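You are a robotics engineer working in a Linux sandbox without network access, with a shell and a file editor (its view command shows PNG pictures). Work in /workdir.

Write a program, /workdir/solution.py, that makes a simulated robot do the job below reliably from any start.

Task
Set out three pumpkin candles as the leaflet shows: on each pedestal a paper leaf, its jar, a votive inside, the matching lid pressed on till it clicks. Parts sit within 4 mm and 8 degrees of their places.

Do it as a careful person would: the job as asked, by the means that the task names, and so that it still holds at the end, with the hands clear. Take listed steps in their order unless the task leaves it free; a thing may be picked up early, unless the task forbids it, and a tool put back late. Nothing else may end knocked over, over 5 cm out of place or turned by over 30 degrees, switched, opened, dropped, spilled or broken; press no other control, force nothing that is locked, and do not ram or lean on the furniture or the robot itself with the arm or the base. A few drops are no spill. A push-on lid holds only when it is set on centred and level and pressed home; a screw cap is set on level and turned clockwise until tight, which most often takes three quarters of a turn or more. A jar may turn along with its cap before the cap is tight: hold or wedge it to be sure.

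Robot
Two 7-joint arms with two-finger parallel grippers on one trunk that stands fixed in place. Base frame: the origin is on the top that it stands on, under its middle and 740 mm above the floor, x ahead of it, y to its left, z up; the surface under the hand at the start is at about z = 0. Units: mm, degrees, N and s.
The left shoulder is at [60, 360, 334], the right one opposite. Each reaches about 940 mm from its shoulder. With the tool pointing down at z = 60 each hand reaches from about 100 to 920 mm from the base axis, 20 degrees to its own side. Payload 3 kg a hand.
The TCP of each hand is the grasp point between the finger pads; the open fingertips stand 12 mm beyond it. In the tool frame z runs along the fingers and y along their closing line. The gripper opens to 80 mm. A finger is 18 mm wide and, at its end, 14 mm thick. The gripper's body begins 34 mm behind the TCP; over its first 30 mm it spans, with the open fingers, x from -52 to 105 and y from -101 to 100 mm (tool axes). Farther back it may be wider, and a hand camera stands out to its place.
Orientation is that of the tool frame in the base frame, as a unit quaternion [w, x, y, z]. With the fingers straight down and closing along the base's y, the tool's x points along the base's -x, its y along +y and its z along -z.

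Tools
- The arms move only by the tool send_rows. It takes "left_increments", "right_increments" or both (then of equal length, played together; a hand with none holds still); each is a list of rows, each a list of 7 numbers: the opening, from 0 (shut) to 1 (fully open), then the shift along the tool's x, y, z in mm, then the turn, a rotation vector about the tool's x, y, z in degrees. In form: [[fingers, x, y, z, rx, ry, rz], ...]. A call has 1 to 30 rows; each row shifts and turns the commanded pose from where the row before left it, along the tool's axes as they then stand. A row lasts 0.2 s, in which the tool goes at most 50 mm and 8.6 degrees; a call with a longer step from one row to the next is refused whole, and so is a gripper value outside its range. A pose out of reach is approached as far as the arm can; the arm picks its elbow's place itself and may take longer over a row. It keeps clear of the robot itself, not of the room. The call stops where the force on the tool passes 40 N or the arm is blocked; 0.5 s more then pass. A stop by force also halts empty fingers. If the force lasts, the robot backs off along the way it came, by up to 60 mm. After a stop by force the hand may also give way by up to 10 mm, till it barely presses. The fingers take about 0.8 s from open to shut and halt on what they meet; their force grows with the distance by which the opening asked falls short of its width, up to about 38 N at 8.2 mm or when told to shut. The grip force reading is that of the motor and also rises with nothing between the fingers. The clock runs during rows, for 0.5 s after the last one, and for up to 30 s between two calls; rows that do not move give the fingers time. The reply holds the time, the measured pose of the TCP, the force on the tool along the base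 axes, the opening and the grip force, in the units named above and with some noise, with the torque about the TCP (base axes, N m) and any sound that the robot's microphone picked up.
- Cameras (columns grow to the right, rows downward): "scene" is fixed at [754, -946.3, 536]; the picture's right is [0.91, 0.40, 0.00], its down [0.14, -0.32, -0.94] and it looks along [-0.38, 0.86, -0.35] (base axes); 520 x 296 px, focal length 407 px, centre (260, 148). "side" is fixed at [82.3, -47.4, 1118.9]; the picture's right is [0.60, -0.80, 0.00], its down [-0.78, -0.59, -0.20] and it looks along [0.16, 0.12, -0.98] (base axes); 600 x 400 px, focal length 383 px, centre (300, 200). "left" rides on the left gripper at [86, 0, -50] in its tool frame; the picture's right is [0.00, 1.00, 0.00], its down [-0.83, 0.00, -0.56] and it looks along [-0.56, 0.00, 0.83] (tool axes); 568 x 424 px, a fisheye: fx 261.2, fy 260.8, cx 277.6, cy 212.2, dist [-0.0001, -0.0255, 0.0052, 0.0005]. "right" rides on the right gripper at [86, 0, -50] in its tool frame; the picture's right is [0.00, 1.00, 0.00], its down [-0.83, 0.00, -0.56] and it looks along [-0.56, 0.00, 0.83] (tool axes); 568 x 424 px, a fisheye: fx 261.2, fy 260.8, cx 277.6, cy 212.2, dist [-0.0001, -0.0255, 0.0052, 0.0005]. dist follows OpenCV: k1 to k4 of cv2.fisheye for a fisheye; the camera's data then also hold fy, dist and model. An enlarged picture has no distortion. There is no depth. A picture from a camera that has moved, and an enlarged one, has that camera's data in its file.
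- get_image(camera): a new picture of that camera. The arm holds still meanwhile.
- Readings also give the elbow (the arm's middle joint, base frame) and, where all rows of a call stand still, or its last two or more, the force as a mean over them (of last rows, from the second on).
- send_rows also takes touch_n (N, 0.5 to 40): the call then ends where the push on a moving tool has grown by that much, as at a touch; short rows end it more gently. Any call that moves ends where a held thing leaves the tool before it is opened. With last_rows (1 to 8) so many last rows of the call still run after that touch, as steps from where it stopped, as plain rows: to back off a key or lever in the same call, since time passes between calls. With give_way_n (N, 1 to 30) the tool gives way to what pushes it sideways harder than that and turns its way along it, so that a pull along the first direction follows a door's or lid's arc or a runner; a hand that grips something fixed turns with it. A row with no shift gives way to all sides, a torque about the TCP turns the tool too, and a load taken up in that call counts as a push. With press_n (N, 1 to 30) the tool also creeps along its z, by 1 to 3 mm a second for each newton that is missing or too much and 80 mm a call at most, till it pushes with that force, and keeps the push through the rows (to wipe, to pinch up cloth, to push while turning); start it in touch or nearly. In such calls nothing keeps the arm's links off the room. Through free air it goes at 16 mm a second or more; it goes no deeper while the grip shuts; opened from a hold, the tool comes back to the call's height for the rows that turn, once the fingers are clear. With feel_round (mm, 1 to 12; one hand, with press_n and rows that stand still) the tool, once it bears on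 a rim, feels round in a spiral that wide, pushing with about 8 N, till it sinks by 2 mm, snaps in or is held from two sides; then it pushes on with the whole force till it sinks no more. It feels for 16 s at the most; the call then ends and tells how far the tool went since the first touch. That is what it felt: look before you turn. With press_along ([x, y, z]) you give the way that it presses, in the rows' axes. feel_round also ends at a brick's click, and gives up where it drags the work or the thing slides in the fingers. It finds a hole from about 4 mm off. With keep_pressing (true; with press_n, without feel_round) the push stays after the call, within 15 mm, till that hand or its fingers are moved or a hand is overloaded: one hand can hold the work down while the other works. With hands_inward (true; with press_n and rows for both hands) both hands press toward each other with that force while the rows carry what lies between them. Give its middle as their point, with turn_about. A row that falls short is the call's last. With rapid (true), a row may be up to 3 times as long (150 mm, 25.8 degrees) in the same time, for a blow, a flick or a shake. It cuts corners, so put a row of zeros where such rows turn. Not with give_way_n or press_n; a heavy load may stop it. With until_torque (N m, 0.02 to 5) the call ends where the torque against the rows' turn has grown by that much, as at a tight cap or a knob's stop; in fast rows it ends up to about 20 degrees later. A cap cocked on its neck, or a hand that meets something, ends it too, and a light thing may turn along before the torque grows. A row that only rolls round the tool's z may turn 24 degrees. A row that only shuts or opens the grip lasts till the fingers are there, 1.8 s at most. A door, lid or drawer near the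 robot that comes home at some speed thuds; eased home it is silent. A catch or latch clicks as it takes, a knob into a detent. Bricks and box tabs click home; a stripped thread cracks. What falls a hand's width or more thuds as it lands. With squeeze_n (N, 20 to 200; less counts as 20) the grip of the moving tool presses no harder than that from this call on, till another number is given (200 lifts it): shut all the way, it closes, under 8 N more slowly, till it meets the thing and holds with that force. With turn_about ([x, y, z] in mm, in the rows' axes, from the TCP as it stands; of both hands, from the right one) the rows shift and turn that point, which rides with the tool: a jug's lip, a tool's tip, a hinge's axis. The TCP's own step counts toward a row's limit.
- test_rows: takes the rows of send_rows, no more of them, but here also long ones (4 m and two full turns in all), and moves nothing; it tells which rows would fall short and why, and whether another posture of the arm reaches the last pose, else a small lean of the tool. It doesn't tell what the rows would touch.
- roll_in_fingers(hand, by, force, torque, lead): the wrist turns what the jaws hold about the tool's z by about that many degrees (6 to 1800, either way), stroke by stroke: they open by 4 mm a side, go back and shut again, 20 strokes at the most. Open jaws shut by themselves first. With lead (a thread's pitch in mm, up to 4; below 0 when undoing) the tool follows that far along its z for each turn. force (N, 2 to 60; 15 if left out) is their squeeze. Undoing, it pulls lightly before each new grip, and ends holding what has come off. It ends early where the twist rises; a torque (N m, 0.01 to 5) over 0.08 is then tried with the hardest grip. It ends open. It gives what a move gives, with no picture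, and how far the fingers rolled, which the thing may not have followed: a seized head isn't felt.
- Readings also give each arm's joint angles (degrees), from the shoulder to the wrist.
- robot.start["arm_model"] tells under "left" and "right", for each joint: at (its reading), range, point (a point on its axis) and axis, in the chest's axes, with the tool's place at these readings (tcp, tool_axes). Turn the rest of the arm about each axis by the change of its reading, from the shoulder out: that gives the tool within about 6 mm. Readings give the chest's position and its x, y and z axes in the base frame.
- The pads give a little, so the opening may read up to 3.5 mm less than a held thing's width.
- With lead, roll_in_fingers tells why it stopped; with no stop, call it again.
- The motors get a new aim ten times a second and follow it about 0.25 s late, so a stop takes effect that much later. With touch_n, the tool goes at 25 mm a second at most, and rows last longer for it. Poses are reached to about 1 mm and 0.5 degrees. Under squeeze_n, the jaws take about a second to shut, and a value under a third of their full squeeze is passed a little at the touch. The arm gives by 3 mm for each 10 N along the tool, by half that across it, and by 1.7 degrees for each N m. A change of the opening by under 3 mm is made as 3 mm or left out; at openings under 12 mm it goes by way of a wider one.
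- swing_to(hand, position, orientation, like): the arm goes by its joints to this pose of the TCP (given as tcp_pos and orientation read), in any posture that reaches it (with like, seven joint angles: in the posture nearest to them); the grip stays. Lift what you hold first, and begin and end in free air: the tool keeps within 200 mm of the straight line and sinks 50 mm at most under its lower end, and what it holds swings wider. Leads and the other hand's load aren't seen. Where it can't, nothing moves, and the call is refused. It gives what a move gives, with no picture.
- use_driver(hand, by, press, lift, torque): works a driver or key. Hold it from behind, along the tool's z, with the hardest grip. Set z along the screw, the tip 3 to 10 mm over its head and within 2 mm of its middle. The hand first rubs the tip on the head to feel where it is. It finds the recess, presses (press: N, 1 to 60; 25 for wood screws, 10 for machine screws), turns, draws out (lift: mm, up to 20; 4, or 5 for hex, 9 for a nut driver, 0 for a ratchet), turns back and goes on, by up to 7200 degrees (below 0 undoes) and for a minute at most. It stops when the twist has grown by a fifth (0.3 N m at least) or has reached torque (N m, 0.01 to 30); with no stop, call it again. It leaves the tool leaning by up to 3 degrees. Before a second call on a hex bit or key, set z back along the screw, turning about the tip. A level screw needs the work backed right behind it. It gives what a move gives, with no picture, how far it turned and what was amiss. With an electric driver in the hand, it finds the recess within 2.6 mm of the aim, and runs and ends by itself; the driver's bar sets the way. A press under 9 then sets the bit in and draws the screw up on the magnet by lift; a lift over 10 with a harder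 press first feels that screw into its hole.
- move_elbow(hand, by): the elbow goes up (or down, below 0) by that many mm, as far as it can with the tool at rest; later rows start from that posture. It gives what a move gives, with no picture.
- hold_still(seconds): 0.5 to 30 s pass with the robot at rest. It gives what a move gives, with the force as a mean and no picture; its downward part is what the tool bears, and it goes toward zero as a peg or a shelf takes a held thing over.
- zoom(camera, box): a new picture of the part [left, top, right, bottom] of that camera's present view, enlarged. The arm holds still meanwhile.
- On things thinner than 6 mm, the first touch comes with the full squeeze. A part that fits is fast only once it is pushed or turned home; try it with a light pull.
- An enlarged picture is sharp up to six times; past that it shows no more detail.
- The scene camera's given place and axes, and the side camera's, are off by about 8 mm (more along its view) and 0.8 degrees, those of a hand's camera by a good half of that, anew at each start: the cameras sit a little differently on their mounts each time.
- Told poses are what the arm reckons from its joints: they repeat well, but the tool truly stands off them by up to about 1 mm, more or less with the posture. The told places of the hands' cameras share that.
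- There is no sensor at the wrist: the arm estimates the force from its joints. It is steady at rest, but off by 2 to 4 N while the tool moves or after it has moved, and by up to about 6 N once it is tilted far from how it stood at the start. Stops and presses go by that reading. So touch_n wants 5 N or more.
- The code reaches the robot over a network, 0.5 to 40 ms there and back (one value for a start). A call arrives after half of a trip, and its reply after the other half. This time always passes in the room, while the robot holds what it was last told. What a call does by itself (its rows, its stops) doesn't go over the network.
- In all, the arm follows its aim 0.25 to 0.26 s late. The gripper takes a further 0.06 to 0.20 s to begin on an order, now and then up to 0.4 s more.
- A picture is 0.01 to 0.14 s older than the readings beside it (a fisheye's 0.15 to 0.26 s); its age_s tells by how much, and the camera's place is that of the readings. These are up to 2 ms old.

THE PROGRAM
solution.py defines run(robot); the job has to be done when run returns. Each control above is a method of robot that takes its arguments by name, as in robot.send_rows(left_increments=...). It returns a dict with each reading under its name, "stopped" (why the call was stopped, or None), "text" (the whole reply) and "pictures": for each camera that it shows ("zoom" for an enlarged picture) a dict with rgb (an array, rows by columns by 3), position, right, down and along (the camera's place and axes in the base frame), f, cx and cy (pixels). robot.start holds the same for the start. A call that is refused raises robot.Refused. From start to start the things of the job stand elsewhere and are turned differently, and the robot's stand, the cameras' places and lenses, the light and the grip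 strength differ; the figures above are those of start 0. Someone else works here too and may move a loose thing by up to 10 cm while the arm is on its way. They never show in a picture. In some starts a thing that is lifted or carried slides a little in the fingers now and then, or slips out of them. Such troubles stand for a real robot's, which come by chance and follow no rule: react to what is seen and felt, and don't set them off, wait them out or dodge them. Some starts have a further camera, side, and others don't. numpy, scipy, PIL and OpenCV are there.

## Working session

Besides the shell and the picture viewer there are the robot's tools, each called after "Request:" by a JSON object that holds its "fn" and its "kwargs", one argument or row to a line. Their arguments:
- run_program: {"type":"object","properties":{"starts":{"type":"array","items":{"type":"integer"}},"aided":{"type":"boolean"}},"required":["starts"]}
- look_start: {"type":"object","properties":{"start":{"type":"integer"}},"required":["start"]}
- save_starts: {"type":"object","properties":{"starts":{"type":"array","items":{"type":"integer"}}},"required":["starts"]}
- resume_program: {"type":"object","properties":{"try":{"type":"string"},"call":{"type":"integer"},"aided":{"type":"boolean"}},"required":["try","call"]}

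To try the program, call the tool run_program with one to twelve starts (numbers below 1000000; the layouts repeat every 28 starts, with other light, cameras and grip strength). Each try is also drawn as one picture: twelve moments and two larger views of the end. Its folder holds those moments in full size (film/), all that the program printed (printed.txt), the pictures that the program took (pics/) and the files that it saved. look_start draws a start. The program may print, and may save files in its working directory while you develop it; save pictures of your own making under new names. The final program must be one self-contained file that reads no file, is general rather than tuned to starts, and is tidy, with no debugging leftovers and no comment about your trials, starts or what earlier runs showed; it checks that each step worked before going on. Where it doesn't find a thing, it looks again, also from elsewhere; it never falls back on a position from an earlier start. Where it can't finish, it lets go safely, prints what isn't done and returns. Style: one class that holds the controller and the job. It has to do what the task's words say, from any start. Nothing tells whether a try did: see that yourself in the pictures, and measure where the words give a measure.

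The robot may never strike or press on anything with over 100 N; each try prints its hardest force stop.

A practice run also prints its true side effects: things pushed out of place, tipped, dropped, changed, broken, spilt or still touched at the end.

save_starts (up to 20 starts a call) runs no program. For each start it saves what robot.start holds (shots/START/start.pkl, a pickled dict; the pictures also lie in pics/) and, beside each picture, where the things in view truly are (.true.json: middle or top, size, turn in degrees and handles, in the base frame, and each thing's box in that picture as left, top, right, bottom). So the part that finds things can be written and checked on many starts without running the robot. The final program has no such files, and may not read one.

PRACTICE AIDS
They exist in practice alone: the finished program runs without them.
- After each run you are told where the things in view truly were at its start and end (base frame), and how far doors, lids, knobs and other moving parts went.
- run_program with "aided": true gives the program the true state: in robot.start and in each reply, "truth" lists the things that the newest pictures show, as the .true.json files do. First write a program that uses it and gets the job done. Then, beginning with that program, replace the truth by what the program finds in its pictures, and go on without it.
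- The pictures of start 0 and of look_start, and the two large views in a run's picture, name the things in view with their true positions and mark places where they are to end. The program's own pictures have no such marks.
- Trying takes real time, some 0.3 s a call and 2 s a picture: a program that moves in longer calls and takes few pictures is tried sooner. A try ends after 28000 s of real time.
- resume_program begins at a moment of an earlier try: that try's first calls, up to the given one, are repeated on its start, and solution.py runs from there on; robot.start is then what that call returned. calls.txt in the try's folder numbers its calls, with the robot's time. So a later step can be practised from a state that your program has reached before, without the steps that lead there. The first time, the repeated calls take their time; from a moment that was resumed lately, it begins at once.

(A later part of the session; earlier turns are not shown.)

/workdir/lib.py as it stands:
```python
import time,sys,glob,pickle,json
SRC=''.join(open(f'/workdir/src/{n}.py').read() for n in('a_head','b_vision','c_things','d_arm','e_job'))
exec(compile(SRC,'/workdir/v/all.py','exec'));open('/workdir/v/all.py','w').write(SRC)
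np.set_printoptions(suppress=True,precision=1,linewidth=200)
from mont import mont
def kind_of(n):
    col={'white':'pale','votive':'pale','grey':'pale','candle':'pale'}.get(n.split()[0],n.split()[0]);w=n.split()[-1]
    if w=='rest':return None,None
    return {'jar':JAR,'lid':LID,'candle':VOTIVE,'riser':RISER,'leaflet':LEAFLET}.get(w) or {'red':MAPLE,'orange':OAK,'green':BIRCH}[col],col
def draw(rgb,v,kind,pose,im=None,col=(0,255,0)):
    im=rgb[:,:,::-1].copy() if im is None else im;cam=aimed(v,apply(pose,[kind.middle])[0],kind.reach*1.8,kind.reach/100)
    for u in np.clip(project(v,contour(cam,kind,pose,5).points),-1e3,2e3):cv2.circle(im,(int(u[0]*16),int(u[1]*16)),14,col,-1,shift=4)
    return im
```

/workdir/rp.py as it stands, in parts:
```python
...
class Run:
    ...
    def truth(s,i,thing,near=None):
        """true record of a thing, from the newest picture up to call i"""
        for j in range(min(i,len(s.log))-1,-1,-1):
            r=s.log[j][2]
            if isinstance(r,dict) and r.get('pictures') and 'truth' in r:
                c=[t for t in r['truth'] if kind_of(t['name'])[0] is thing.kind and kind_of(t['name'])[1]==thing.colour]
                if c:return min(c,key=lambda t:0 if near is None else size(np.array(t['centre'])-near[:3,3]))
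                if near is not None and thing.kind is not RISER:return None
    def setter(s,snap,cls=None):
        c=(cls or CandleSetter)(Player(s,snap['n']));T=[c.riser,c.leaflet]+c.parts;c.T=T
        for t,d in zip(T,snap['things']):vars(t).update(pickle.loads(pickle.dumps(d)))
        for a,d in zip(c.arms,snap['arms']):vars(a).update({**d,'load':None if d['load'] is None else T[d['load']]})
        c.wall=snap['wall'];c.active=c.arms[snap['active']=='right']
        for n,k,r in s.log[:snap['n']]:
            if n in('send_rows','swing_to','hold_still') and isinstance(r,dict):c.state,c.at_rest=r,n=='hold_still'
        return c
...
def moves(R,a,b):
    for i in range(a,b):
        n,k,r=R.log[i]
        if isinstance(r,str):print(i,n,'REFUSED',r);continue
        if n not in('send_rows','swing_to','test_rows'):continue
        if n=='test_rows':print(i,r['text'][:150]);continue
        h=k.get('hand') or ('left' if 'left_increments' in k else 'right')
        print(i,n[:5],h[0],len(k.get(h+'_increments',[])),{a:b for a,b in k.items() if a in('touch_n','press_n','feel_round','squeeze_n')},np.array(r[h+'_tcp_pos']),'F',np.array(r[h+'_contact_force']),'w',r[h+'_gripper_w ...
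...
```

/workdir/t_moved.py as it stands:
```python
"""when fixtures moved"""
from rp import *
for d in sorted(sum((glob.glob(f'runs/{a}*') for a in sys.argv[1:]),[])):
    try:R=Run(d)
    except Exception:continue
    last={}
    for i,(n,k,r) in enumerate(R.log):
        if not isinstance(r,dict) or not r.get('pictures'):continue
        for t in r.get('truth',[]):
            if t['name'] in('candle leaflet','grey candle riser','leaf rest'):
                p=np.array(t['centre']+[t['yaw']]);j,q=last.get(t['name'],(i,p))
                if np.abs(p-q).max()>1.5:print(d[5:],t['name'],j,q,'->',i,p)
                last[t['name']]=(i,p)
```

View /workdir/v/a.png

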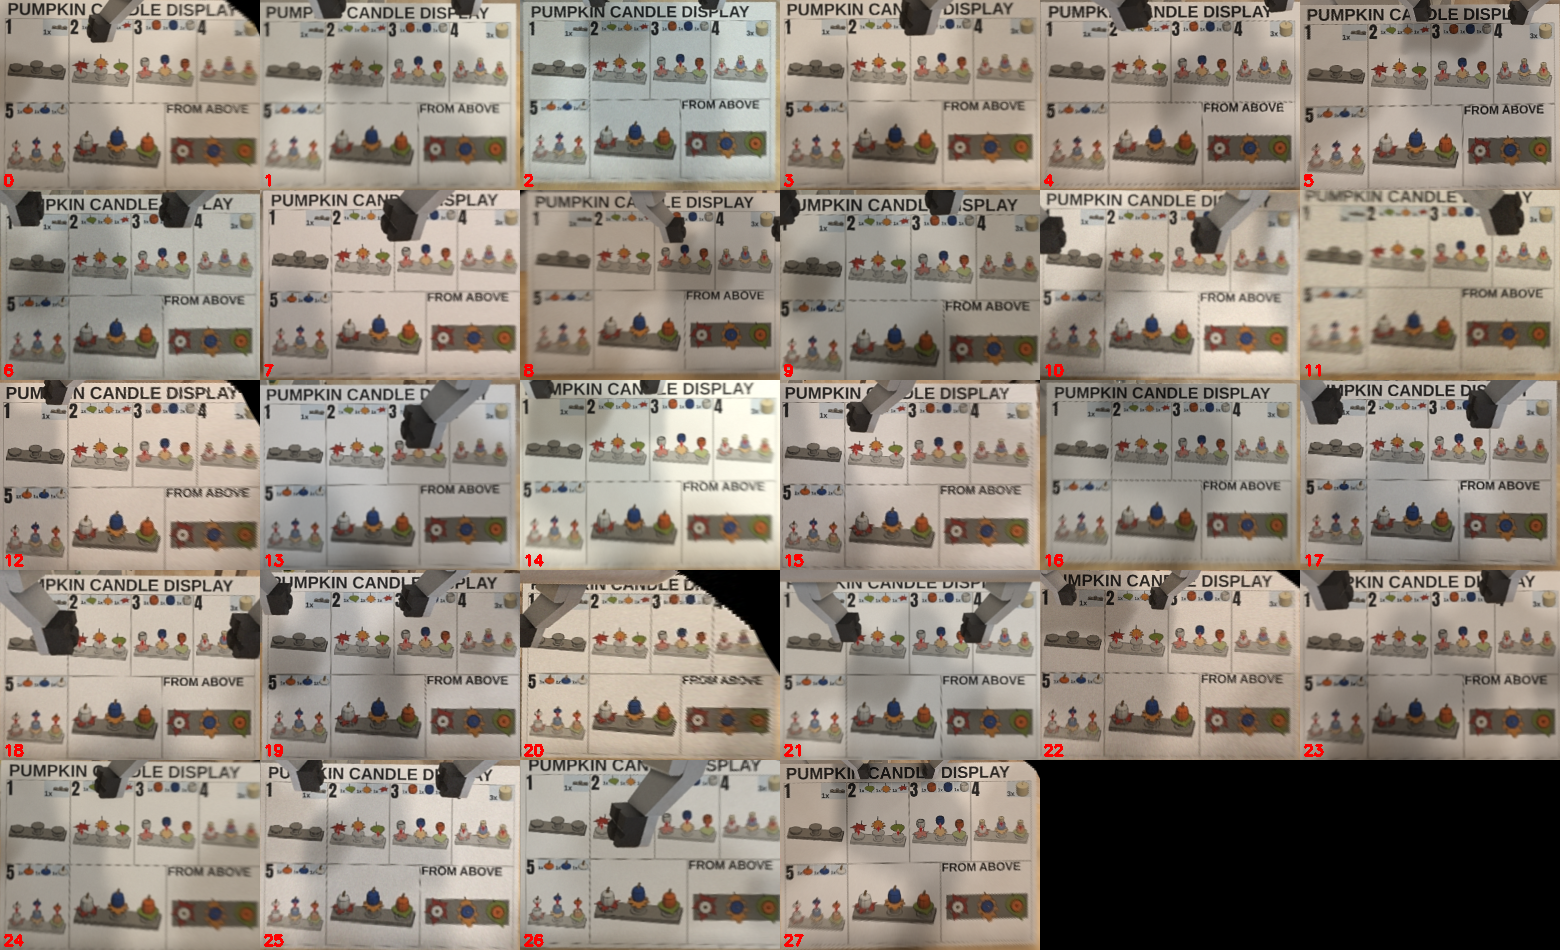

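Request:
{"fn": "run_program", "kwargs": {
  "starts": [168,170,171,174,175,176,178,179,180,191],
  "aided": true
}}

```text
start 168: the program ran to its end; ended at 592 s after 477 calls; force stops 0; side effects: none; picture: runs/026_start168/film.png
truly, at the start (base frame, mm): grey candle riser middle [307.0, 115.0, 38.0], turned -82.0 degrees; red maple paper leaf middle [457.0, 587.0, 25.0], turned 130.0 degrees; white pumpkin jar middle [160.0, 246.0, 24.0], turned 56.0 degrees; votive candle middle [123.0, 124.0, 19.0], turned 7.0 degrees; orange oak paper leaf middle [88.0, 584.0, 23.0], turned 135.0 degrees; blue pumpkin jar middle [526.0, -145.0, 24.0], turned 133.0 degrees; votive candle middle [156.0, -117.0, 19.0], turned -82.0 degrees; green birch paper leaf middle [210.0, 399.0, 14.0], turned -90.0 degrees; orange pumpkin jar middle [430.0, 440.0, 24.0], turned 61.0 degrees; votive candle middle [296.0, -121.0, 19.0], turned 30.0 degrees; white jar lid middle [491.0, 211.0, 25.0], turned 132.0 degrees; blue jar lid middle [628.0, -141.0, 25.0], turned 16.0 degrees; orange jar lid middle [473.0, -10.0, 25.0], turned 5.0 degrees; candle leaflet middle [660.0, 176.0, 133.0], turned -94.0 degrees
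truly, at the end (base frame, mm): grey candle riser middle [307.0, 115.0, 38.0], turned -82.0 degrees; red maple paper leaf middle [285.0, 249.0, 54.0], turned 173.0 degrees; white pumpkin jar middle [288.0, 249.0, 65.0], turned 97.0 degrees; votive candle middle [309.0, 114.0, 101.0], turned -61.0 degrees; orange oak paper leaf middle [308.0, 115.0, 89.0], turned -161.0 degrees; blue pumpkin jar middle [308.0, 116.0, 100.0], turned 171.0 degrees; votive candle middle [328.0, -19.0, 82.0], turned -38.0 degrees; green birch paper leaf middle [322.0, -21.0, 70.0], turned -151.0 degrees; orange pumpkin jar middle [327.0, -19.0, 81.0], turned -9.0 degrees; votive candle middle [289.0, 249.0, 66.0], turned 64.0 degrees; white jar lid middle [288.0, 249.0, 107.0], turned -81.0 degrees; blue jar lid middle [308.0, 116.0, 142.0], turned -78.0 degrees; orange jar lid middle [327.0, -19.0, 123.0], turned -82.0 degrees
orange jar: the fingers did not close on it
orange jar: the orange jar is not where it was
orange jar: it slipped out of the fingers
orange jar: it sits 3.0 mm and 0 degrees off
All three candles are set out.

start 170: the program ran to its end; ended at 558 s after 440 calls; force stops 0; side effects: none; picture: runs/026_start170/film.png
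truly, at the start (base frame, mm): grey candle riser middle [338.0, 177.0, 38.0], turned -91.0 degrees; red maple paper leaf middle [596.0, 542.0, 23.0], turned -9.0 degrees; white pumpkin jar middle [223.0, 429.0, 24.0], turned -88.0 degrees; votive candle middle [113.0, -4.0, 19.0], turned 142.0 degrees; orange oak paper leaf middle [321.0, 642.0, 22.0], turned -80.0 degrees; blue pumpkin jar middle [481.0, 179.0, 24.0], turned 172.0 degrees; votive candle middle [299.0, -81.0, 19.0], turned -73.0 degrees; green birch paper leaf middle [444.0, 521.0, 30.0], turned -107.0 degrees; orange pumpkin jar middle [93.0, 211.0, 24.0], turned 13.0 degrees; votive candle middle [434.0, -257.0, 19.0], turned -125.0 degrees; white jar lid middle [510.0, -146.0, 25.0], turned -160.0 degrees; blue jar lid middle [377.0, -120.0, 25.0], turned 44.0 degrees; orange jar lid middle [243.0, -198.0, 25.0], turned -51.0 degrees; candle leaflet middle [663.0, 213.0, 133.0], turned -88.0 degrees
truly, at the end (base frame, mm): grey candle riser middle [338.0, 177.0, 38.0], turned -91.0 degrees; red maple paper leaf middle [337.0, 314.0, 54.0], turned 164.0 degrees; white pumpkin jar middle [341.0, 314.0, 65.0], turned -54.0 degrees; votive candle middle [341.0, 314.0, 66.0], turned 174.0 degrees; orange oak paper leaf middle [338.0, 178.0, 89.0], turned -171.0 degrees; blue pumpkin jar middle [338.0, 177.0, 100.0], turned -163.0 degrees; votive candle middle [334.0, 43.0, 82.0], turned -82.0 degrees; green birch paper leaf middle [330.0, 41.0, 70.0], turned -161.0 degrees; orange pumpkin jar middle [334.0, 43.0, 81.0], turned 54.0 degrees; votive candle middle [338.0, 176.0, 101.0], turned -81.0 degrees; white jar lid middle [341.0, 314.0, 107.0], turned -90.0 degrees; blue jar lid middle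 [338.0, 177.0, 142.0], turned -91.0 degrees; orange jar lid middle [334.0, 43.0, 123.0], turned -91.0 degrees
green leaf: it is not held as it should be
green leaf: it is not held as it should be
orange jar: it sits 0.9 mm and 5 degrees off
All three candles are set out.

start 171: the program ran to its end; ended at 502 s after 406 calls; force stops 0; side effects: none; picture: runs/026_start171/film.png
truly, at the start (base frame, mm): grey candle riser middle [389.0, 186.0, 38.0], turned 81.0 degrees; red maple paper leaf middle [649.0, 500.0, 27.0], turned 16.0 degrees; white pumpkin jar middle [280.0, -68.0, 24.0], turned -98.0 degrees; votive candle middle [146.0, -63.0, 19.0], turned 23.0 degrees; orange oak paper leaf middle [292.0, 486.0, 28.0], turned -111.0 degrees; blue pumpkin jar middle [134.0, 16.0, 24.0], turned 176.0 degrees; votive candle middle [249.0, 245.0, 19.0], turned 144.0 degrees; green birch paper leaf middle [467.0, 472.0, 30.0], turned -93.0 degrees; orange pumpkin jar middle [135.0, 220.0, 24.0], turned -59.0 degrees; votive candle middle [297.0, -167.0, 19.0], turned -78.0 degrees; white jar lid middle [410.0, -77.0, 25.0], turned -83.0 degrees; blue jar lid middle [512.0, -173.0, 25.0], turned 173.0 degrees; orange jar lid middle [345.0, -293.0, 25.0], turned 165.0 degrees; candle leaflet middle [671.0, 103.0, 133.0], turned -93.0 degrees; leaf rest middle [471.0, 477.0, 8.0], turned -95.0 degrees
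truly, at the end (base frame, mm): grey candle riser middle [389.0, 186.0, 38.0], turned 81.0 degrees; red maple paper leaf middle [371.0, 51.0, 54.0], turned -24.0 degrees; white pumpkin jar middle [367.0, 53.0, 65.0], turned -27.0 degrees; votive candle middle [366.0, 54.0, 66.0], turned 36.0 degrees; orange oak paper leaf middle [390.0, 186.0, 89.0], turned 1.0 degrees; blue pumpkin jar middle [390.0, 187.0, 100.0], turned 154.0 degrees; votive candle middle [390.0, 186.0, 101.0], turned 141.0 degrees; green birch paper leaf middle [416.0, 320.0, 70.0], turned 10.0 degrees; orange pumpkin jar middle [411.0, 320.0, 81.0], turned -63.0 degrees; votive candle middle [410.0, 320.0, 82.0], turned 14.0 degrees; white jar lid middle [367.0, 53.0, 107.0], turned 81.0 degrees; blue jar lid middle [390.0, 187.0, 142.0], turned 81.0 degrees; orange jar lid middle [411.0, 320.0, 123.0], turned 81.0 degrees
All three candles are set out.

start 174: the program ran to its end; ended at 476 s after 391 calls; force stops 0; side effects: none; picture: runs/026_start174/film.png
truly, at the start (base frame, mm): grey candle riser middle [326.0, -119.0, 38.0], turned -86.0 degrees; red maple paper leaf middle [521.0, 223.0, 24.0], turned 14.0 degrees; white pumpkin jar middle [464.0, 12.0, 24.0], turned -105.0 degrees; votive candle middle [195.0, -292.0, 19.0], turned 72.0 degrees; orange oak paper leaf middle [126.0, 128.0, 22.0], turned 106.0 degrees; blue pumpkin jar middle [179.0, -191.0, 24.0], turned -32.0 degrees; votive candle middle [466.0, -313.0, 19.0], turned -45.0 degrees; green birch paper leaf middle [335.0, 267.0, 22.0], turned -9.0 degrees; orange pumpkin jar middle [189.0, -64.0, 24.0], turned 10.0 degrees; votive candle middle [461.0, -230.0, 19.0], turned 128.0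 degrees; white jar lid middle [460.0, -133.0, 25.0], turned 116.0 degrees; blue jar lid middle [362.0, -396.0, 25.0], turned -144.0 degrees; orange jar lid middle [258.0, -385.0, 25.0], turned 128.0 degrees; candle leaflet middle [647.0, -125.0, 133.0], turned -89.0 degrees; leaf rest middle [322.0, 195.0, 8.0], turned -85.0 degrees
truly, at the end (base frame, mm): grey candle riser middle [326.0, -119.0, 38.0], turned -86.0 degrees; red maple paper leaf middle [314.0, 17.0, 54.0], turned 169.0 degrees; white pumpkin jar middle [317.0, 16.0, 65.0], turned -13.0 degrees; votive candle middle [317.0, 16.0, 66.0], turned 121.0 degrees; orange oak paper leaf middle [326.0, -119.0, 89.0], turned -166.0 degrees; blue pumpkin jar middle [326.0, -118.0, 100.0], turned -50.0 degrees; votive candle middle [336.0, -251.0, 82.0], turned 2.0 degrees; green birch paper leaf middle [331.0, -255.0, 70.0], turned -156.0 degrees; orange pumpkin jar middle [336.0, -252.0, 81.0], turned -47.0 degrees; votive candle middle [326.0, -118.0, 101.0], turned 154.0 degrees; white jar lid middle [317.0, 16.0, 107.0], turned -82.0 degrees; blue jar lid middle [326.0, -118.0, 142.0], turned -88.0 degrees; orange jar lid middle [336.0, -252.0, 123.0], turned -86.0 degrees
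All three candles are set out.

start 175: the program ran to its end; ended at 621 s after 498 calls; force stops 0; side effects: none; picture: runs/026_start175/film.png
truly, at the start (base frame, mm): grey candle riser middle [348.0, -133.0, 38.0], turned -92.0 degrees; red maple paper leaf middle [479.0, 331.0, 22.0], turned 105.0 degrees; white pumpkin jar middle [490.0, -62.0, 24.0], turned -88.0 degrees; votive candle middle [213.0, -292.0, 19.0], turned -137.0 degrees; orange oak paper leaf middle [158.0, 140.0, 14.0], turned -125.0 degrees; blue pumpkin jar middle [89.0, -136.0, 24.0], turned 103.0 degrees; votive candle middle [268.0, -513.0, 19.0], turned 27.0 degrees; green birch paper leaf middle [320.0, 190.0, 26.0], turned 5.0 degrees; orange pumpkin jar middle [191.0, -17.0, 24.0], turned -7.0 degrees; votive candle middle [491.0, -317.0, 19.0], turned 135.0 degrees; white jar lid middle [455.0, -182.0, 25.0], turned -3.0 degrees; blue jar lid middle [215.0, -388.0, 25.0], turned 52.0 degrees; orange jar lid middle [376.0, -413.0, 25.0], turned -20.0 degrees; candle leaflet middle [673.0, -166.0, 133.0], turned -94.0 degrees; leaf rest middle [382.0, 238.0, 8.0], turned -83.0 degrees
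truly, at the end (base frame, mm): grey candle riser middle [348.0, -133.0, 38.0], turned -92.0 degrees; red maple paper leaf middle [350.0, 3.0, 54.0], turned 163.0 degrees; white pumpkin jar middle [353.0, 3.0, 65.0], turned -127.0 degrees; votive candle middle [344.0, -266.0, 82.0], turned -122.0 degrees; orange oak paper leaf middle [348.0, -133.0, 89.0], turned -172.0 degrees; blue pumpkin jar middle [348.0, -135.0, 100.0], turned -164.0 degrees; votive candle middle [353.0, 3.0, 66.0], turned 151.0 degrees; green birch paper leaf middle [338.0, -269.0, 70.0], turned -162.0 degrees; orange pumpkin jar middle [344.0, -267.0, 81.0], turned -55.0 degrees; votive candle middle [348.0, -136.0, 101.0], turned -170.0 degrees; white jar lid middle [353.0, 3.0, 107.0], turned -91.0 degrees; blue jar lid middle [348.0, -135.0, 142.0], turned -95.0 degrees; orange jar lid middle [344.0, -267.0, 123.0], turned -93.0 degrees
green leaf: it is not held as it should be
green leaf: it is not held as it should be
green leaf: the hand met something on its way down
green leaf: the hand met something on its way down
green leaf: the hand met something on its way down
blue jar: it sits 0.5 mm and 5 degrees off
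votive for the orange jar: it is not held as it should be
votive for the orange jar: it is not held as it should be
All three candles are set out.

start 176: the program ran to its end; ended at 487 s after 399 calls; force stops 0; side effects: none; picture: runs/026_start176/film.png
truly, at the start (base frame, mm): grey candle riser middle [320.0, 94.0, 38.0], turned -90.0 degrees; red maple paper leaf middle [513.0, 569.0, 22.0], turned -37.0 degrees; white pumpkin jar middle [494.0, 199.0, 24.0], turned -46.0 degrees; votive candle middle [325.0, -147.0, 19.0], turned -139.0 degrees; orange oak paper leaf middle [224.0, 443.0, 28.0], turned -57.0 degrees; blue pumpkin jar middle [193.0, 34.0, 24.0], turned 93.0 degrees; votive candle middle [121.0, -181.0, 19.0], turned -122.0 degrees; green birch paper leaf middle [361.0, 482.0, 30.0], turned -83.0 degrees; orange pumpkin jar middle [158.0, 168.0, 24.0], turned -135.0 degrees; votive candle middle [389.0, -202.0, 19.0], turned 97.0 degrees; white jar lid middle [595.0, -140.0, 25.0], turned -26.0 degrees; blue jar lid middle [533.0, -272.0, 25.0], turned -126.0 degrees; orange jar lid middle [227.0, -136.0, 25.0], turned 88.0 degrees; candle leaflet middle [667.0, 159.0, 133.0], turned -91.0 degrees
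truly, at the end (base frame, mm): grey candle riser middle [320.0, 94.0, 38.0], turned -90.0 degrees; red maple paper leaf middle [315.0, 230.0, 54.0], turned 165.0 degrees; white pumpkin jar middle [319.0, 229.0, 65.0], turned -54.0 degrees; votive candle middle [320.0, 95.0, 101.0], turned 180.0 degrees; orange oak paper leaf middle [318.0, 94.0, 89.0], turned -169.0 degrees; blue pumpkin jar middle [320.0, 94.0, 100.0], turned 91.0 degrees; votive candle middle [317.0, 228.0, 66.0], turned 80.0 degrees; green birch paper leaf middle [316.0, -42.0, 70.0], turned -160.0 degrees; orange pumpkin jar middle [321.0, -41.0, 81.0], turned 127.0 degrees; votive candle middle [321.0, -40.0, 82.0], turned 99.0 degrees; white jar lid middle [319.0, 229.0, 107.0], turned -91.0 degrees; blue jar lid middle [320.0, 94.0, 142.0], turned -88.0 degrees; orange jar lid middle [321.0, -41.0, 123.0], turned -89.0 degrees
All three candles are set out.

start 178: the program ran to its end; ended at 605 s after 483 calls; force stops 0; side effects: none; picture: runs/026_start178/film.png
truly, at the start (base frame, mm): grey candle riser middle [323.0, -106.0, 38.0], turned -89.0 degrees; red maple paper leaf middle [383.0, 204.0, 30.0], turned -82.0 degrees; white pumpkin jar middle [192.0, -345.0, 24.0], turned -109.0 degrees; votive candle middle [172.0, -168.0, 19.0], turned -25.0 degrees; orange oak paper leaf middle [57.0, 200.0, 25.0], turned -120.0 degrees; blue pumpkin jar middle [145.0, -69.0, 24.0], turned -135.0 degrees; votive candle middle [530.0, -390.0, 19.0], turned 130.0 degrees; green birch paper leaf middle [250.0, 193.0, 30.0], turned -84.0 degrees; orange pumpkin jar middle [101.0, 21.0, 24.0], turned -179.0 degrees; votive candle middle [450.0, -551.0, 19.0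], turned 19.0 degrees; white jar lid middle [131.0, -480.0, 25.0], turned -164.0 degrees; blue jar lid middle [333.0, -557.0, 25.0], turned -106.0 degrees; orange jar lid middle [350.0, -423.0, 25.0], turned 55.0 degrees; candle leaflet middle [679.0, -110.0, 133.0], turned -91.0 degrees
truly, at the end (base frame, mm): grey candle riser middle [323.0, -106.0, 38.0], turned -89.0 degrees; red maple paper leaf middle [318.0, 28.0, 54.0], turned 166.0 degrees; white pumpkin jar middle [323.0, 27.0, 65.0], turned -125.0 degrees; votive candle middle [324.0, 27.0, 66.0], turned 7.0 degrees; orange oak paper leaf middle [323.0, -107.0, 89.0], turned -169.0 degrees; blue pumpkin jar middle [323.0, -107.0, 100.0], turned -89.0 degrees; votive candle middle [323.0, -108.0, 101.0], turned 137.0 degrees; green birch paper leaf middle [322.0, -245.0, 70.0], turned -159.0 degrees; orange pumpkin jar middle [327.0, -244.0, 81.0], turned -125.0 degrees; votive candle middle [326.0, -244.0, 82.0], turned 59.0 degrees; white jar lid middle [323.0, 27.0, 107.0], turned -92.0 degrees; blue jar lid middle [323.0, -107.0, 142.0], turned -88.0 degrees; orange jar lid middle [327.0, -244.0, 123.0], turned -89.0 degrees
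white jar: it sits 3.1 mm and 4 degrees off
orange jar: it sits 2.3 mm and 0 degrees off
All three candles are set out.

start 179: the program ran to its end; ended at 502 s after 405 calls; force stops 0; side effects: none; picture: runs/026_start179/film.png
truly, at the start (base frame, mm): grey candle riser middle [345.0, 80.0, 38.0], turned -90.0 degrees; red maple paper leaf middle [481.0, 98.0, 14.0], turned 7.0 degrees; white pumpkin jar middle [274.0, -210.0, 24.0], turned -79.0 degrees; votive candle middle [237.0, 179.0, 19.0], turned -62.0 degrees; orange oak paper leaf middle [309.0, 472.0, 23.0], turned -144.0 degrees; blue pumpkin jar middle [486.0, -70.0, 24.0], turned -99.0 degrees; votive candle middle [119.0, 86.0, 19.0], turned 129.0 degrees; green birch paper leaf middle [461.0, 358.0, 28.0], turned 82.0 degrees; orange pumpkin jar middle [508.0, 235.0, 24.0], turned 169.0 degrees; votive candle middle [217.0, 24.0, 19.0], turned -105.0 degrees; white jar lid middle [534.0, -279.0, 25.0], turned 25.0 degrees; blue jar lid middle [475.0, -166.0, 25.0], turned 13.0 degrees; orange jar lid middle [368.0, -263.0, 25.0], turned -46.0 degrees; candle leaflet middle [672.0, 66.0, 133.0], turned -92.0 degrees; leaf rest middle [460.0, 394.0, 8.0], turned -97.0 degrees
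truly, at the end (base frame, mm): grey candle riser middle [345.0, 80.0, 38.0], turned -90.0 degrees; red maple paper leaf middle [341.0, 216.0, 54.0], turned 166.0 degrees; white pumpkin jar middle [345.0, 216.0, 65.0], turned -53.0 degrees; votive candle middle [345.0, 215.0, 66.0], turned 31.0 degrees; orange oak paper leaf middle [345.0, 81.0, 89.0], turned -170.0 degrees; blue pumpkin jar middle [346.0, 80.0, 100.0], turned -88.0 degrees; votive candle middle [346.0, 79.0, 101.0], turned 63.0 degrees; green birch paper leaf middle [340.0, -55.0, 70.0], turned -160.0 degrees; orange pumpkin jar middle [346.0, -53.0, 81.0], turned 91.0 degrees; votive candle middle [346.0, -53.0, 82.0], turned -167.0 degrees; white jar lid middle [345.0, 216.0, 107.0], turned -90.0 degrees; blue jar lid middle [346.0, 80.0, 142.0], turned -90.0 degrees; orange jar lid middle [346.0, -53.0, 123.0], turned -89.0 degrees
red leaf: it sits 2.8 mm and 0 degrees off
All three candles are set out.

start 180: the program ran to its end; ended at 528 s after 418 calls; force stops 0; side effects: none; picture: runs/026_start180/film.png
truly, at the start (base frame, mm): grey candle riser middle [366.0, 189.0, 38.0], turned -91.0 degrees; red maple paper leaf middle [575.0, 451.0, 32.0], turned 79.0 degrees; white pumpkin jar middle [158.0, 268.0, 24.0], turned 113.0 degrees; votive candle middle [223.0, -278.0, 19.0], turned -153.0 degrees; orange oak paper leaf middle [238.0, 585.0, 23.0], turned -88.0 degrees; blue pumpkin jar middle [193.0, 437.0, 24.0], turned -27.0 degrees; votive candle middle [192.0, 16.0, 19.0], turned -92.0 degrees; green birch paper leaf middle [418.0, 501.0, 30.0], turned -100.0 degrees; orange pumpkin jar middle [485.0, 194.0, 24.0], turned 41.0 degrees; votive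 candle middle [485.0, 59.0, 19.0], turned 51.0 degrees; white jar lid middle [302.0, -127.0, 25.0], turned 116.0 degrees; blue jar lid middle [448.0, -222.0, 25.0], turned 17.0 degrees; orange jar lid middle [469.0, -60.0, 25.0], turned -44.0 degrees; candle leaflet middle [649.0, 108.0, 133.0], turned -88.0 degrees; leaf rest middle [423.0, 505.0, 8.0], turned -102.0 degrees
truly, at the end (base frame, mm): grey candle riser middle [366.0, 189.0, 38.0], turned -91.0 degrees; red maple paper leaf middle [367.0, 326.0, 54.0], turned 164.0 degrees; white pumpkin jar middle [369.0, 325.0, 65.0], turned 126.0 degrees; votive candle middle [364.0, 56.0, 82.0], turned -127.0 degrees; orange oak paper leaf middle [367.0, 189.0, 89.0], turned -171.0 degrees; blue pumpkin jar middle [367.0, 191.0, 100.0], turned -91.0 degrees; votive candle middle [367.0, 190.0, 101.0], turned -101.0 degrees; green birch paper leaf middle [358.0, 54.0, 70.0], turned -162.0 degrees; orange pumpkin jar middle [364.0, 55.0, 81.0], turned 53.0 degrees; votive candle middle [369.0, 325.0, 66.0], turned 115.0 degrees; white jar lid middle [369.0, 325.0, 107.0], turned -91.0 degrees; blue jar lid middle [367.0, 191.0, 142.0], turned -91.0 degrees; orange jar lid middle [364.0, 55.0, 123.0], turned -90.0 degrees
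votive for the blue jar: the fingers did not close on it
votive for the blue jar: the votive for the blue jar is not where it was
All three candles are set out.

start 191: the program ran to its end; ended at 540 s after 432 calls; force stops 0; side effects: none; picture: runs/026_start191/film.png
truly, at the start (base frame, mm): grey candle riser middle [295.0, -217.0, 38.0], turned 95.0 degrees; red maple paper leaf middle [488.0, 239.0, 28.0], turned -102.0 degrees; white pumpkin jar middle [462.0, -33.0, 24.0], turned -98.0 degrees; votive candle middle [503.0, -386.0, 19.0], turned 60.0 degrees; orange oak paper leaf middle [80.0, 192.0, 14.0], turned -77.0 degrees; blue pumpkin jar middle [149.0, -152.0, 24.0], turned 43.0 degrees; votive candle middle [434.0, -114.0, 19.0], turned -27.0 degrees; green birch paper leaf middle [247.0, 306.0, 24.0], turned 79.0 degrees; orange pumpkin jar middle [124.0, 13.0, 24.0], turned 154.0 degrees; votive candle middle [474.0, -186.0, 19.0], turned 136.0 degrees; white jar lid middle [378.0, -578.0, 25.0], turned 88.0 degrees; blue jar lid middle [622.0, -475.0, 25.0], turned -2.0 degrees; orange jar lid middle [401.0, -494.0, 25.0], turned -176.0 degrees; candle leaflet middle [656.0, -113.0, 133.0], turned -94.0 degrees
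truly, at the end (base frame, mm): grey candle riser middle [295.0, -217.0, 38.0], turned 95.0 degrees; red maple paper leaf middle [311.0, -353.0, 54.0], turned -10.0 degrees; white pumpkin jar middle [308.0, -352.0, 65.0], turned -155.0 degrees; votive candle middle [308.0, -352.0, 66.0], turned 129.0 degrees; orange oak paper leaf middle [296.0, -217.0, 89.0], turned 15.0 degrees; blue pumpkin jar middle [295.0, -216.0, 100.0], turned -85.0 degrees; votive candle middle [295.0, -215.0, 101.0], turned -22.0 degrees; green birch paper leaf middle [286.0, -80.0, 70.0], turned 26.0 degrees; orange pumpkin jar middle [282.0, -82.0, 81.0], turned 130.0 degrees; votive candle middle [282.0, -82.0, 82.0], turned -172.0 degrees; white jar lid middle [308.0, -352.0, 107.0], turned 97.0 degrees; blue jar lid middle [295.0, -216.0, 142.0], turned 96.0 degrees; orange jar lid middle [282.0, -82.0, 123.0], turned 96.0 degrees
All three candles are set out.
```

```bash
cd /workdir; python sc.py 026; python t_moved.py 026; python - <<'E'
from rp import *
for nme in('026_start168','026_start170','026_start175','026_start180'):
    R=Run(nme)
    for e in R.events:
        if 'error' in e and e['name'] in('advance','place'):print(nme,e['name'],e['before']['n'],e['after']['n'],e['error'][:50])
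E
```

```text
026_start168 0.4/0 0.4/1 0.4/1 | 0.4/1 1.3/1 1.3/0 | 1.9/1 1.4/1 1.4/4 | t=0
026_start170 1.0/0 2.1/1 2.1/1 | 1.3/0 1.9/1 1.9/0 | 1.4/0 0.0/0 0.0/0 | t=0
026_start171 0.3/0 0.9/0 0.9/0 | 1.3/1 1.1/0 1.1/0 | 0.1/0 1.4/1 1.4/0 | t=0
026_start174 1.1/0 0.5/1 0.5/4 | 0.6/0 1.8/3 1.8/0 | 0.9/0 1.0/0 1.0/2 | t=0
026_start175 0.7/0 1.1/1 1.1/1 | 0.9/0 1.2/1 1.2/1 | 0.9/0 2.0/0 2.0/3 | t=0
026_start176 1.5/0 1.0/0 1.0/1 | 0.7/0 1.0/1 1.0/1 | 1.1/1 0.0/1 0.0/2 | t=0
026_start178 2.0/0 3.1/0 3.1/3 | 2.6/0 3.4/0 3.4/0 | 1.2/0 1.0/0 1.0/1 | t=0
026_start179 0.5/1 1.0/1 1.0/0 | 1.7/0 2.2/1 2.2/1 | 1.5/0 1.0/2 1.0/0 | t=0
026_start180 2.3/0 1.2/1 1.2/0 | 1.9/1 1.0/0 1.0/1 | 1.9/0 2.2/0 2.2/0 | t=0
026_start191 1.1/0 1.3/2 1.3/2 | 1.6/1 1.3/1 1.3/1 | 0.3/0 1.0/0 1.0/1 | t=0
026_start175 leaf rest 105 [383. 238.   8. -83.] -> 113 [384. 241.   8. -82.]
026_start178 leaf rest 110 [253. 198.   8. -86.] -> 118 [254. 195.   8. -85.]
026_start168 advance 180 194 the fingers did not close on it
026_start168 advance 194 198 the orange jar is not where it was
026_start168 advance 198 212 it slipped out of the fingers
026_start170 place 88 92 it is not held as it should be
026_start170 place 92 95 it is not held as it should be
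026_start175 place 89 93 it is not held as it should be
026_start175 place 93 94 it is not held as it should be
026_start175 place 94 103 the hand met something on its way down
026_start175 place 103 110 the hand met something on its way down
026_start175 place 110 118 the hand met something on its way down
026_start175 place 320 324 it is not held as it should be
026_start175 place 324 327 it is not held as it should be
026_start180 advance 272 283 the fingers did not close on it
026_start180 advance 283 287 the votive for the blue jar is not where it was
```

```bash
cd /workdir; python rp.py 026_start175 75 140; python - <<'E'
from rp import *
R=Run('026_start175');moves(R,82,130)
E
python rp.py 026_start175 312 345; python rp.py 026_start170 80 112
```

```text
  76 see_riser l riser    0.4 -0.2 -0.6 y -0.1 t  0/0
--
  77 find_at   l redlea   0.7 -0.0 -0.1 y  0.0 t  0/0
  83 find_at   r grelea  -0.3  0.7 -0.9 y -0.1 t 15/16
  93 measure_g r grelea  -4.3-12.8 43.4 y 10.1 t  0/28 | blind  -4.3-12.8 43.4 y 10.1 t  0/28 
     !! it is not held as it should be
     !! it is not held as it should be
  94 measure_g r grelea  -4.3-12.8 43.4 y 10.1 t  0/28 | blind  -4.3-12.8 43.4 y 10.1 t  0/28 
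  99 measure_g r grelea   8.3 10.9 43.4 y 10.7 t  0/27 | blind   8.3 10.9 43.4 y 10.7 t  0/27 
     !! the hand met something on its way down
 106 measure_g r grelea -10.2  9.5  5.9 y 12.1 t  0/7 | blind -10.2  9.5  5.9 y 12.1 t  0/7 
     !! the hand met something on its way down
 114 measure_g r grelea   7.3  8.1-34.9 y  9.9 t  0/45 | blind   7.3  8.1-34.9 y  9.9 t  0/45 
     !! the hand met something on its way down
 122 measure_g r grelea   5.9  8.1-31.9 y  8.9 t  0/42 | blind   5.9  8.1-31.9 y  8.9 t  0/42 
--
 130 find_at   r grelea  -0.1 -0.4 -0.1 y  0.3 t  0/0
 134 find_at   r grelea  -0.1 -0.4 -0.1 y  0.4 t  0/0
83 every row is in reach
84 send_ r 3 {'touch_n': 12} [256.3 183.2  63.5] F [-0.5  0.   0.1] w 31.1  
85 send_ r 2 {'touch_n': 8} [256.3 183.4  39.9] F [-0.9 -0.8  0.6] w 31.1  
86 send_ r 2 {'touch_n': 8} [255.9 182.9  32.6] F [-1.3 -0.6  0.8] w 31.1  
87 send_ r 1 {'squeeze_n': 20} [256.7 182.9  32.6] F [-1.5 -0.5  0.6] w 3.7  
88 send_ r 5 {} [258.4 167.  120.3] F [-1.1  0.9  0.2] w 3.0  
89 swing r 0 {} [258.3 166.5 170.4] F [-0.3  0.4 -0.1] w 3.0  
90 swing r 0 {} [ 398.9 -250.3  167.4] F [ 0.4  0.6 -0.1] w 3.0  
94 swing r 0 {} [531.5   2.1 227.4] F [-0.6 -0.4 -0.2] w 3.0  
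95 swing r 0 {} [517.1 240.3 231.2] F [ 0.9 -0.1 -0.4] w 3.0  
96 swing r 0 {} [518.  240.3 112.5] F [-1.  -0.5  0.3] w 3.0  
99 every row is in reach
100 send_ r 3 {'touch_n': 12} [517.4 240.3  52.4] F [0.8 0.6 2.2] w 3.0  
101 send_ r 2 {'touch_n': 8} [517.6 240.3  51.4] F [ 0.6 -0.2 -0.6] w 3.0 stopped in row 1 (right hand): the force on the tool changed by as much as was asked; the commanded pose now lies on the row's line, as far along as the tool got 
102 send_ r 4 {} [517.3 239.6 112.2] F [-0.9  0.1 -0.3] w 3.0  
103 swing r 0 {} [526.4 209.  112.5] F [-0.5  0.9 -0.1] w 3.0  
106 every row is in reach
107 send_ r 4 {'touch_n': 12} [525.9 209.   51.4] F [0.  0.1 1.5] w 3.0  
108 send_ r 2 {'touch_n': 8} [526.1 208.4  34.9] F [ 0.2 -0.2  1.4] w 3.0 stopped in row 2 (right hand): the force on the tool changed by as much as was asked; the commanded pose now lies on the row's line, as far along as the tool got 
109 send_ r 5 {} [525.  209.1 111. ] F [-0.3  0.3 -0.2] w 3.0  
110 swing r 0 {} [477.2 240.4 161.4] F [ 0.2  0.  -0.5] w 3.0  
111 swing r 0 {} [477.9 240.2 111.5] F [-1.1 -0.2  0.9] w 3.0  
114 every row is in reach
115 send_ r 3 {'touch_n': 12} [478.  240.   52.1] F [-0.9  0.3  0.9] w 3.0  
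116 send_ r 2 {'touch_n': 8} [477.1 240.2  39.9] F [-1.6 -0.4  1.7] w 3.0 stopped in row 2 (right hand): the force on the tool changed by as much as was asked; the commanded pose now lies on the row's line, as far along as the tool got 
117 send_ r 5 {} [477.8 239.6 110.8] F [-0.3  0.2 -1.4] w 3.0  
118 swing r 0 {} [477.7 239.  160.6] F [-0.2  0.4 -1.2] w 3.0  
119 swing r 0 {} [517.4 200.2 111.8] F [0.7 0.3 0.4] w 3.0  
122 every row is in reach
123 send_ r 4 {'touch_n': 12} [517.9 200.   52. ] F [-0.3 -0.4  1.1] w 3.0  
124 send_ r 2 {'touch_n': 8} [517.5 200.   28.7] F [0.3 0.  0.6] w 3.0  
125 send_ r 4 {'touch_n': 6} [517.3 199.8  24.4] F [-1.  -0.7  3.6] w 3.0  
126 send_ r 1 {} [517.3 199.8  22.8] F [0.1 0.1 0.7] w 31.8  
127 send_ r 6 {} [518.2 200.  111.3] F [-0.1 -0.1 -1. ] w 31.8  
 314 find_at   l palvot   0.2  0.2 -0.1 y  0.0 t  0/0
 324 measure_g l palvot   0.8 -0.1 -3.6 y  0.0 t  0/1 | blind   0.8 -0.1 -3.6 y  0.0 t  0/1 
     !! it is not held as it should be
 327 measure_g l palvot   0.8 -0.1 -3.5 y  0.0 t  0/1 | blind   0.8 -0.1 -3.5 y  0.0 t  0/1 
     !! it is not held as it should be
 330 measure_g l palvot  -1.8 -2.4 -1.3 y  0.0 t  7/1 | blind  -0.1  0.1 -3.9 y  0.0 t  0/1 
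--
 338 find_at   l palvot   0.4  0.0 -0.1 y  0.0 t  0/0
 342 find_at   l palvot   0.3 -0.4 -0.1 y  0.0 t  0/0
  82 find_at   l grelea   1.3  0.2 -0.1 y  1.1 t  0/0
  92 measure_g l grelea  -9.4 -2.9 42.0 y -0.8 t  0/31 | blind  -9.4 -2.9 42.0 y -0.8 t  0/31 
     !! it is not held as it should be
  95 measure_g l grelea  -9.3 -2.9 42.1 y -0.8 t  0/31 | blind  -9.3 -2.9 42.1 y -0.8 t  0/31 
     !! it is not held as it should be
  99 measure_g l grelea -15.5 -1.5 48.3 y  1.2 t  0/38 | blind -15.5 -1.5 48.3 y  1.2 t  0/38 
--
 107 find_at   l grelea  -0.0 -1.3 -0.1 y  0.2 t  0/0
```

```bash
cd /workdir; python rp.py 026_start178 0 999 calibrate see_riser | awk '{print}' | cut -c1-100 | head -40
```

```text
  23 calibrate r riser   -0.1 -1.3 -0.6 y -0.1 t  0/0 [ 3.5 -2.  17.1  0.   0.1 -0.2] 
  49 calibrate l riser    0.8 -1.9 -0.6 y -0.1 t  0/0 [  1.4  -5.  -14.9  -0.1   0.2  -0. ] 
--
  70 see_riser r riser    0.3 -1.4 -0.6 y  0.1 t  0/0
  79 see_riser r riser    0.0 -1.1 -0.6 y  0.1 t  0/0
--
  95 see_riser r riser   -0.4 -0.9 -0.6 y  0.1 t  0/0
 104 see_riser r riser   -0.1 -1.2 -0.6 y  0.1 t  0/0
--
--
--
 164 see_riser l riser    0.0 -0.7 -0.6 y  0.1 t  0/0
 173 see_riser l riser    0.3 -1.0 -0.6 y  0.0 t  0/0
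--
 191 see_riser l riser    1.0 -2.1 -0.6 y  0.5 t  0/0
 200 see_riser l riser    0.5 -2.3 -0.6 y -0.1 t  0/0
 220 see_riser r riser    0.1 -1.5 -0.6 y -0.1 t  0/0
--
 238 see_riser l riser    1.1 -0.9 -0.6 y -0.1 t  0/0
 247 see_riser l riser    1.6 -1.5 -0.6 y -0.0 t  0/0
 264 see_riser l riser    1.4 -1.5 -0.6 y -0.1 t  0/0
--
 282 see_riser l riser    1.7 -1.0 -0.6 y -0.2 t  0/0
 291 see_riser l riser    1.1 -1.5 -0.6 y -0.1 t  0/0
--
 318 see_riser l riser    0.7 -2.0 -0.6 y -0.0 t  0/0
--
 344 see_riser r riser   -0.4 -1.1 -0.6 y  0.1 t  0/0
--
 368 see_riser r riser    0.1 -1.9 -0.6 y  0.1 t  0/0
--
 396 see_riser r riser    0.1 -2.0 -0.6 y  0.0 t  0/0
--
 432 see_riser l riser    1.4 -1.7 -0.6 y -0.1 t  0/0
--
 463 see_riser r riser    0.2 -1.7 -0.6 y  0.0 t  0/0
 468 see_riser r riser    0.2 -1.9 -0.6 y -0.1 t  0/0
 473 see_riser r riser   -0.1 -1.4 -0.6 y  0.2 t  0/0
 478 see_riser r riser    0.1 -2.0 -0.6 y -0.0 t  0/0
```

```bash
cd /workdir; python rp.py 026_start178 185 300 | grep -v '^--' | cut -c1-110; python rp.py 026_start178 460 999 | cut -c1-110; python - <<'E'
from rp import *
for d in sorted(glob.glob('runs/02[56]*')+glob.glob('runs/017*')):
    R=Run(d);o=[]
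    E=[]
    for e in R.events:
        if e['name']=='see_riser' and 'result' in e:
            c=R.setter(e['after']) if not E else c;t=R.truth(e['after']['n'],c.riser)
            if t:E.append([*(e['result'][:2,3]-t['centre'][:2]),e['args'][0][1]])
    E=np.array(E);f=[e for e in R.events if e['name']=='calibrate'][-1]['after']
    print(d[5:],E[E[:,2]==0,:2].mean(0),E[E[:,2]==1,:2].mean(0) if E[:,2].any() else '',[a['mount'][:3,3] for a in f['arms']])
E
```

```text
 190 measure_g l paljar   2.0 -1.2  1.3 y -4.7 t  1/1 | blind   2.2 -0.6  2.7 y -4.9 t  0/1 
 191 see_riser l riser    1.0 -2.1 -0.6 y  0.5 t  0/0
 200 see_riser l riser    0.5 -2.3 -0.6 y -0.1 t  0/0
 201 find_at   l paljar   0.4 -1.7  0.0 y -0.7 t  0/0
 202 find_at   l redlea   1.1 -2.0  0.0 y -0.2 t  0/0
 209 find_at   r paljar   0.0 -0.7  0.0 y -1.2 t  0/0
 220 see_riser r riser    0.1 -1.5 -0.6 y -0.1 t  0/0
 221 find_at   r paljar   0.1  0.2  0.1 y -0.8 t  0/0
 222 find_at   r redlea   0.3 -0.9  0.0 y -0.1 t  0/0
 228 find_at   l orajar   0.9 -1.3 -0.1 y  0.3 t  0/0
 237 measure_g l orajar   1.7  0.4  0.9 y  0.6 t  0/0 | blind   1.4  0.4 -0.2 y  0.8 t  0/0 
 238 see_riser l riser    1.1 -0.9 -0.6 y -0.1 t  0/0
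 247 see_riser l riser    1.6 -1.5 -0.6 y -0.0 t  0/0
 248 find_at   l orajar   0.5 -1.4 -0.1 y  0.2 t  0/0
 249 find_at   l grelea   1.7 -1.5 -0.1 y -0.1 t  0/0
 253 find_at   l orajar   0.7 -0.8 -0.1 y -1.7 t  0/0
 264 see_riser l riser    1.4 -1.5 -0.6 y -0.1 t  0/0
 265 find_at   l orajar   0.6 -0.9 -0.1 y  0.5 t  0/0
 266 find_at   l grelea   1.1 -0.8 -0.2 y -0.1 t  0/0
 272 find_at   l blujar   0.5 -1.7 -0.0 y -0.7 t  0/0
 281 measure_g l blujar   1.8  0.2  1.1 y -0.0 t  1/0 | blind   1.3  0.3  0.5 y -0.3 t  0/0 
 282 see_riser l riser    1.7 -1.0 -0.6 y -0.2 t  0/0
 291 see_riser l riser    1.1 -1.5 -0.6 y -0.1 t  0/0
 292 find_at   l blujar   1.0 -0.3 -0.1 y -2.3 t  0/0
 293 find_at   l oralea   0.7 -1.4 -0.1 y -0.2 t  0/0
 298 find_at   l palvot   1.1 -0.7 -0.1 y  0.0 t  0/0
 463 see_riser r riser    0.2 -1.7 -0.6 y  0.0 t  0/0
 464 find_at   r blulid   0.3 -0.1 -0.2 y -1.1 t  0/0
 465 find_at   r oralea  -0.2 -0.9 -0.1 y -0.2 t  0/0
 468 see_riser r riser    0.2 -1.9 -0.6 y -0.1 t  0/0
 469 find_at   r pallid  -0.6  0.1 -0.0 y  0.3 t  0/0
 470 find_at   r redlea   0.7 -0.4  0.1 y -0.0 t  0/0
 473 see_riser r riser   -0.1 -1.4 -0.6 y  0.2 t  0/0
 474 find_at   r oralid   0.3 -0.1 -0.0 y -1.6 t  0/0
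 475 find_at   r grelea   0.1 -1.0 -0.2 y  0.1 t  0/0
 478 see_riser r riser    0.1 -2.0 -0.6 y -0.0 t  0/0
 479 find_at   r blulid   0.2 -0.2 -0.3 y  0.0 t  0/0
 480 find_at   r oralea  -0.2 -1.1 -0.2 y -0.2 t  0/0
017_start116 [0.3 0.1] [0.4 0.9] [array([-4.9, -2.2, -3.8]), array([-5.1,  2.9,  0.9])]
017_start122 [-1.1 -0.8] [-0.7 -0.4] [array([-2.6, -3.5, -2.8]), array([ 0.5,  4. , -0.7])]
017_start131 [-0.1  0.8] [-0.4 -0.7] [array([ 2.8, -3.7,  6.3]), array([ 0.4, -3.3,  3.7])]
017_start135 [-0.6 -0.4] [ 0.6 -0.3] [array([-6.2, -0.4,  6.8]), array([-1.7,  0.5,  8.6])]
017_start32 [ 0.1 -0.2] [-0.4 -0.2] [array([-4.6,  1.5,  6.9]), array([3.5, 1.1, 0.4])]
017_start47 [-0.3 -0.5] [-0.8 -1. ] [array([-2.3,  0.2,  0.7]), array([ 1.1, -5.7, -0.8])]
025_start141 [-0.8 -0.2] [-0.5 -0.1] [array([ 0.8, -5.3,  1.2]), array([  1.4,   2. , -11.1])]
025_start150 [ 0.8 -0.3] [ 0.  -0.7] [array([  1.2,   3.6, -13.2]), array([ 2.4, -2.1,  1. ])]
025_start159 [-0.2 -0. ] [-0.3 -0.4] [array([-3.6, -2.5, -3.2]), array([-1.2,  3.7,  6.5])]
025_start162 [-0.   0.8] [0.1 0.1] [array([-1.2,  3.6, -4. ]), array([-3. ,  4.1,  5.1])]
025_start163 [0.2 0.3] [-0.2 -0.2] [array([1.2, 0.8, 0.9]), array([ 1.1, -0.9, -9. ])]
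025_start167 [-0.1  0.4] [-0.3  0.3] [array([-3.1,  1.1, -6.1]), array([-2.2,  1.8, -4. ])]
026_start168 [0.9 0.6] [ 0.5 -0.5] [array([0.6, 0.4, 7.5]), array([-1.5, -7.7, -7.8])]
026_start170 [-0.4  0.7] [-0.2  0.7] [array([ 1.1, -1.3,  3.9]), array([1.4, 0.5, 2. ])]
026_start171 [-0.2  0.2] [-1.3  0.6] [array([ 2.2, -0.5, -5.3]), array([ 4. ,  3.7, -3. ])]
026_start174 [0.2 0.4] [-0.1  0.5] [array([-4. , -0.2, -4.2]), array([ 4.4, -3. ,  6.7])]
026_start175 [0.1 0.1] [0.1 0. ] [array([ -3.3,  -0.5, -11.7]), array([ 0.7,  2.2, -1.9])]
026_start176 [-0.9  0. ] [-0.6 -0.4] [array([ 0.9, -1.9, -6.2]), array([ 1.1,  0.1, -5.6])]
026_start178 [ 1.  -1.5] [ 0.  -1.5] [array([  1.4,  -4.9, -14.9]), array([ 3.5, -2. , 17.1])]
026_start179 [-0.1  0.7] [-0.1  0.3] [array([ 1.5, -6.8,  3.2]), array([ -0.7,   1.2, -11.7])]
026_start180 [ 0. -0.] [ 0.2 -0.2] [array([-4.4,  3.1, -1.2]), array([-0.8,  2.9, -1.7])]
026_start191 [-0.2  0.2] [-0.3 -0.1] [array([ 1.4, -3.9, -3.2]), array([ 6.3, -2.7,  0.1])]
```

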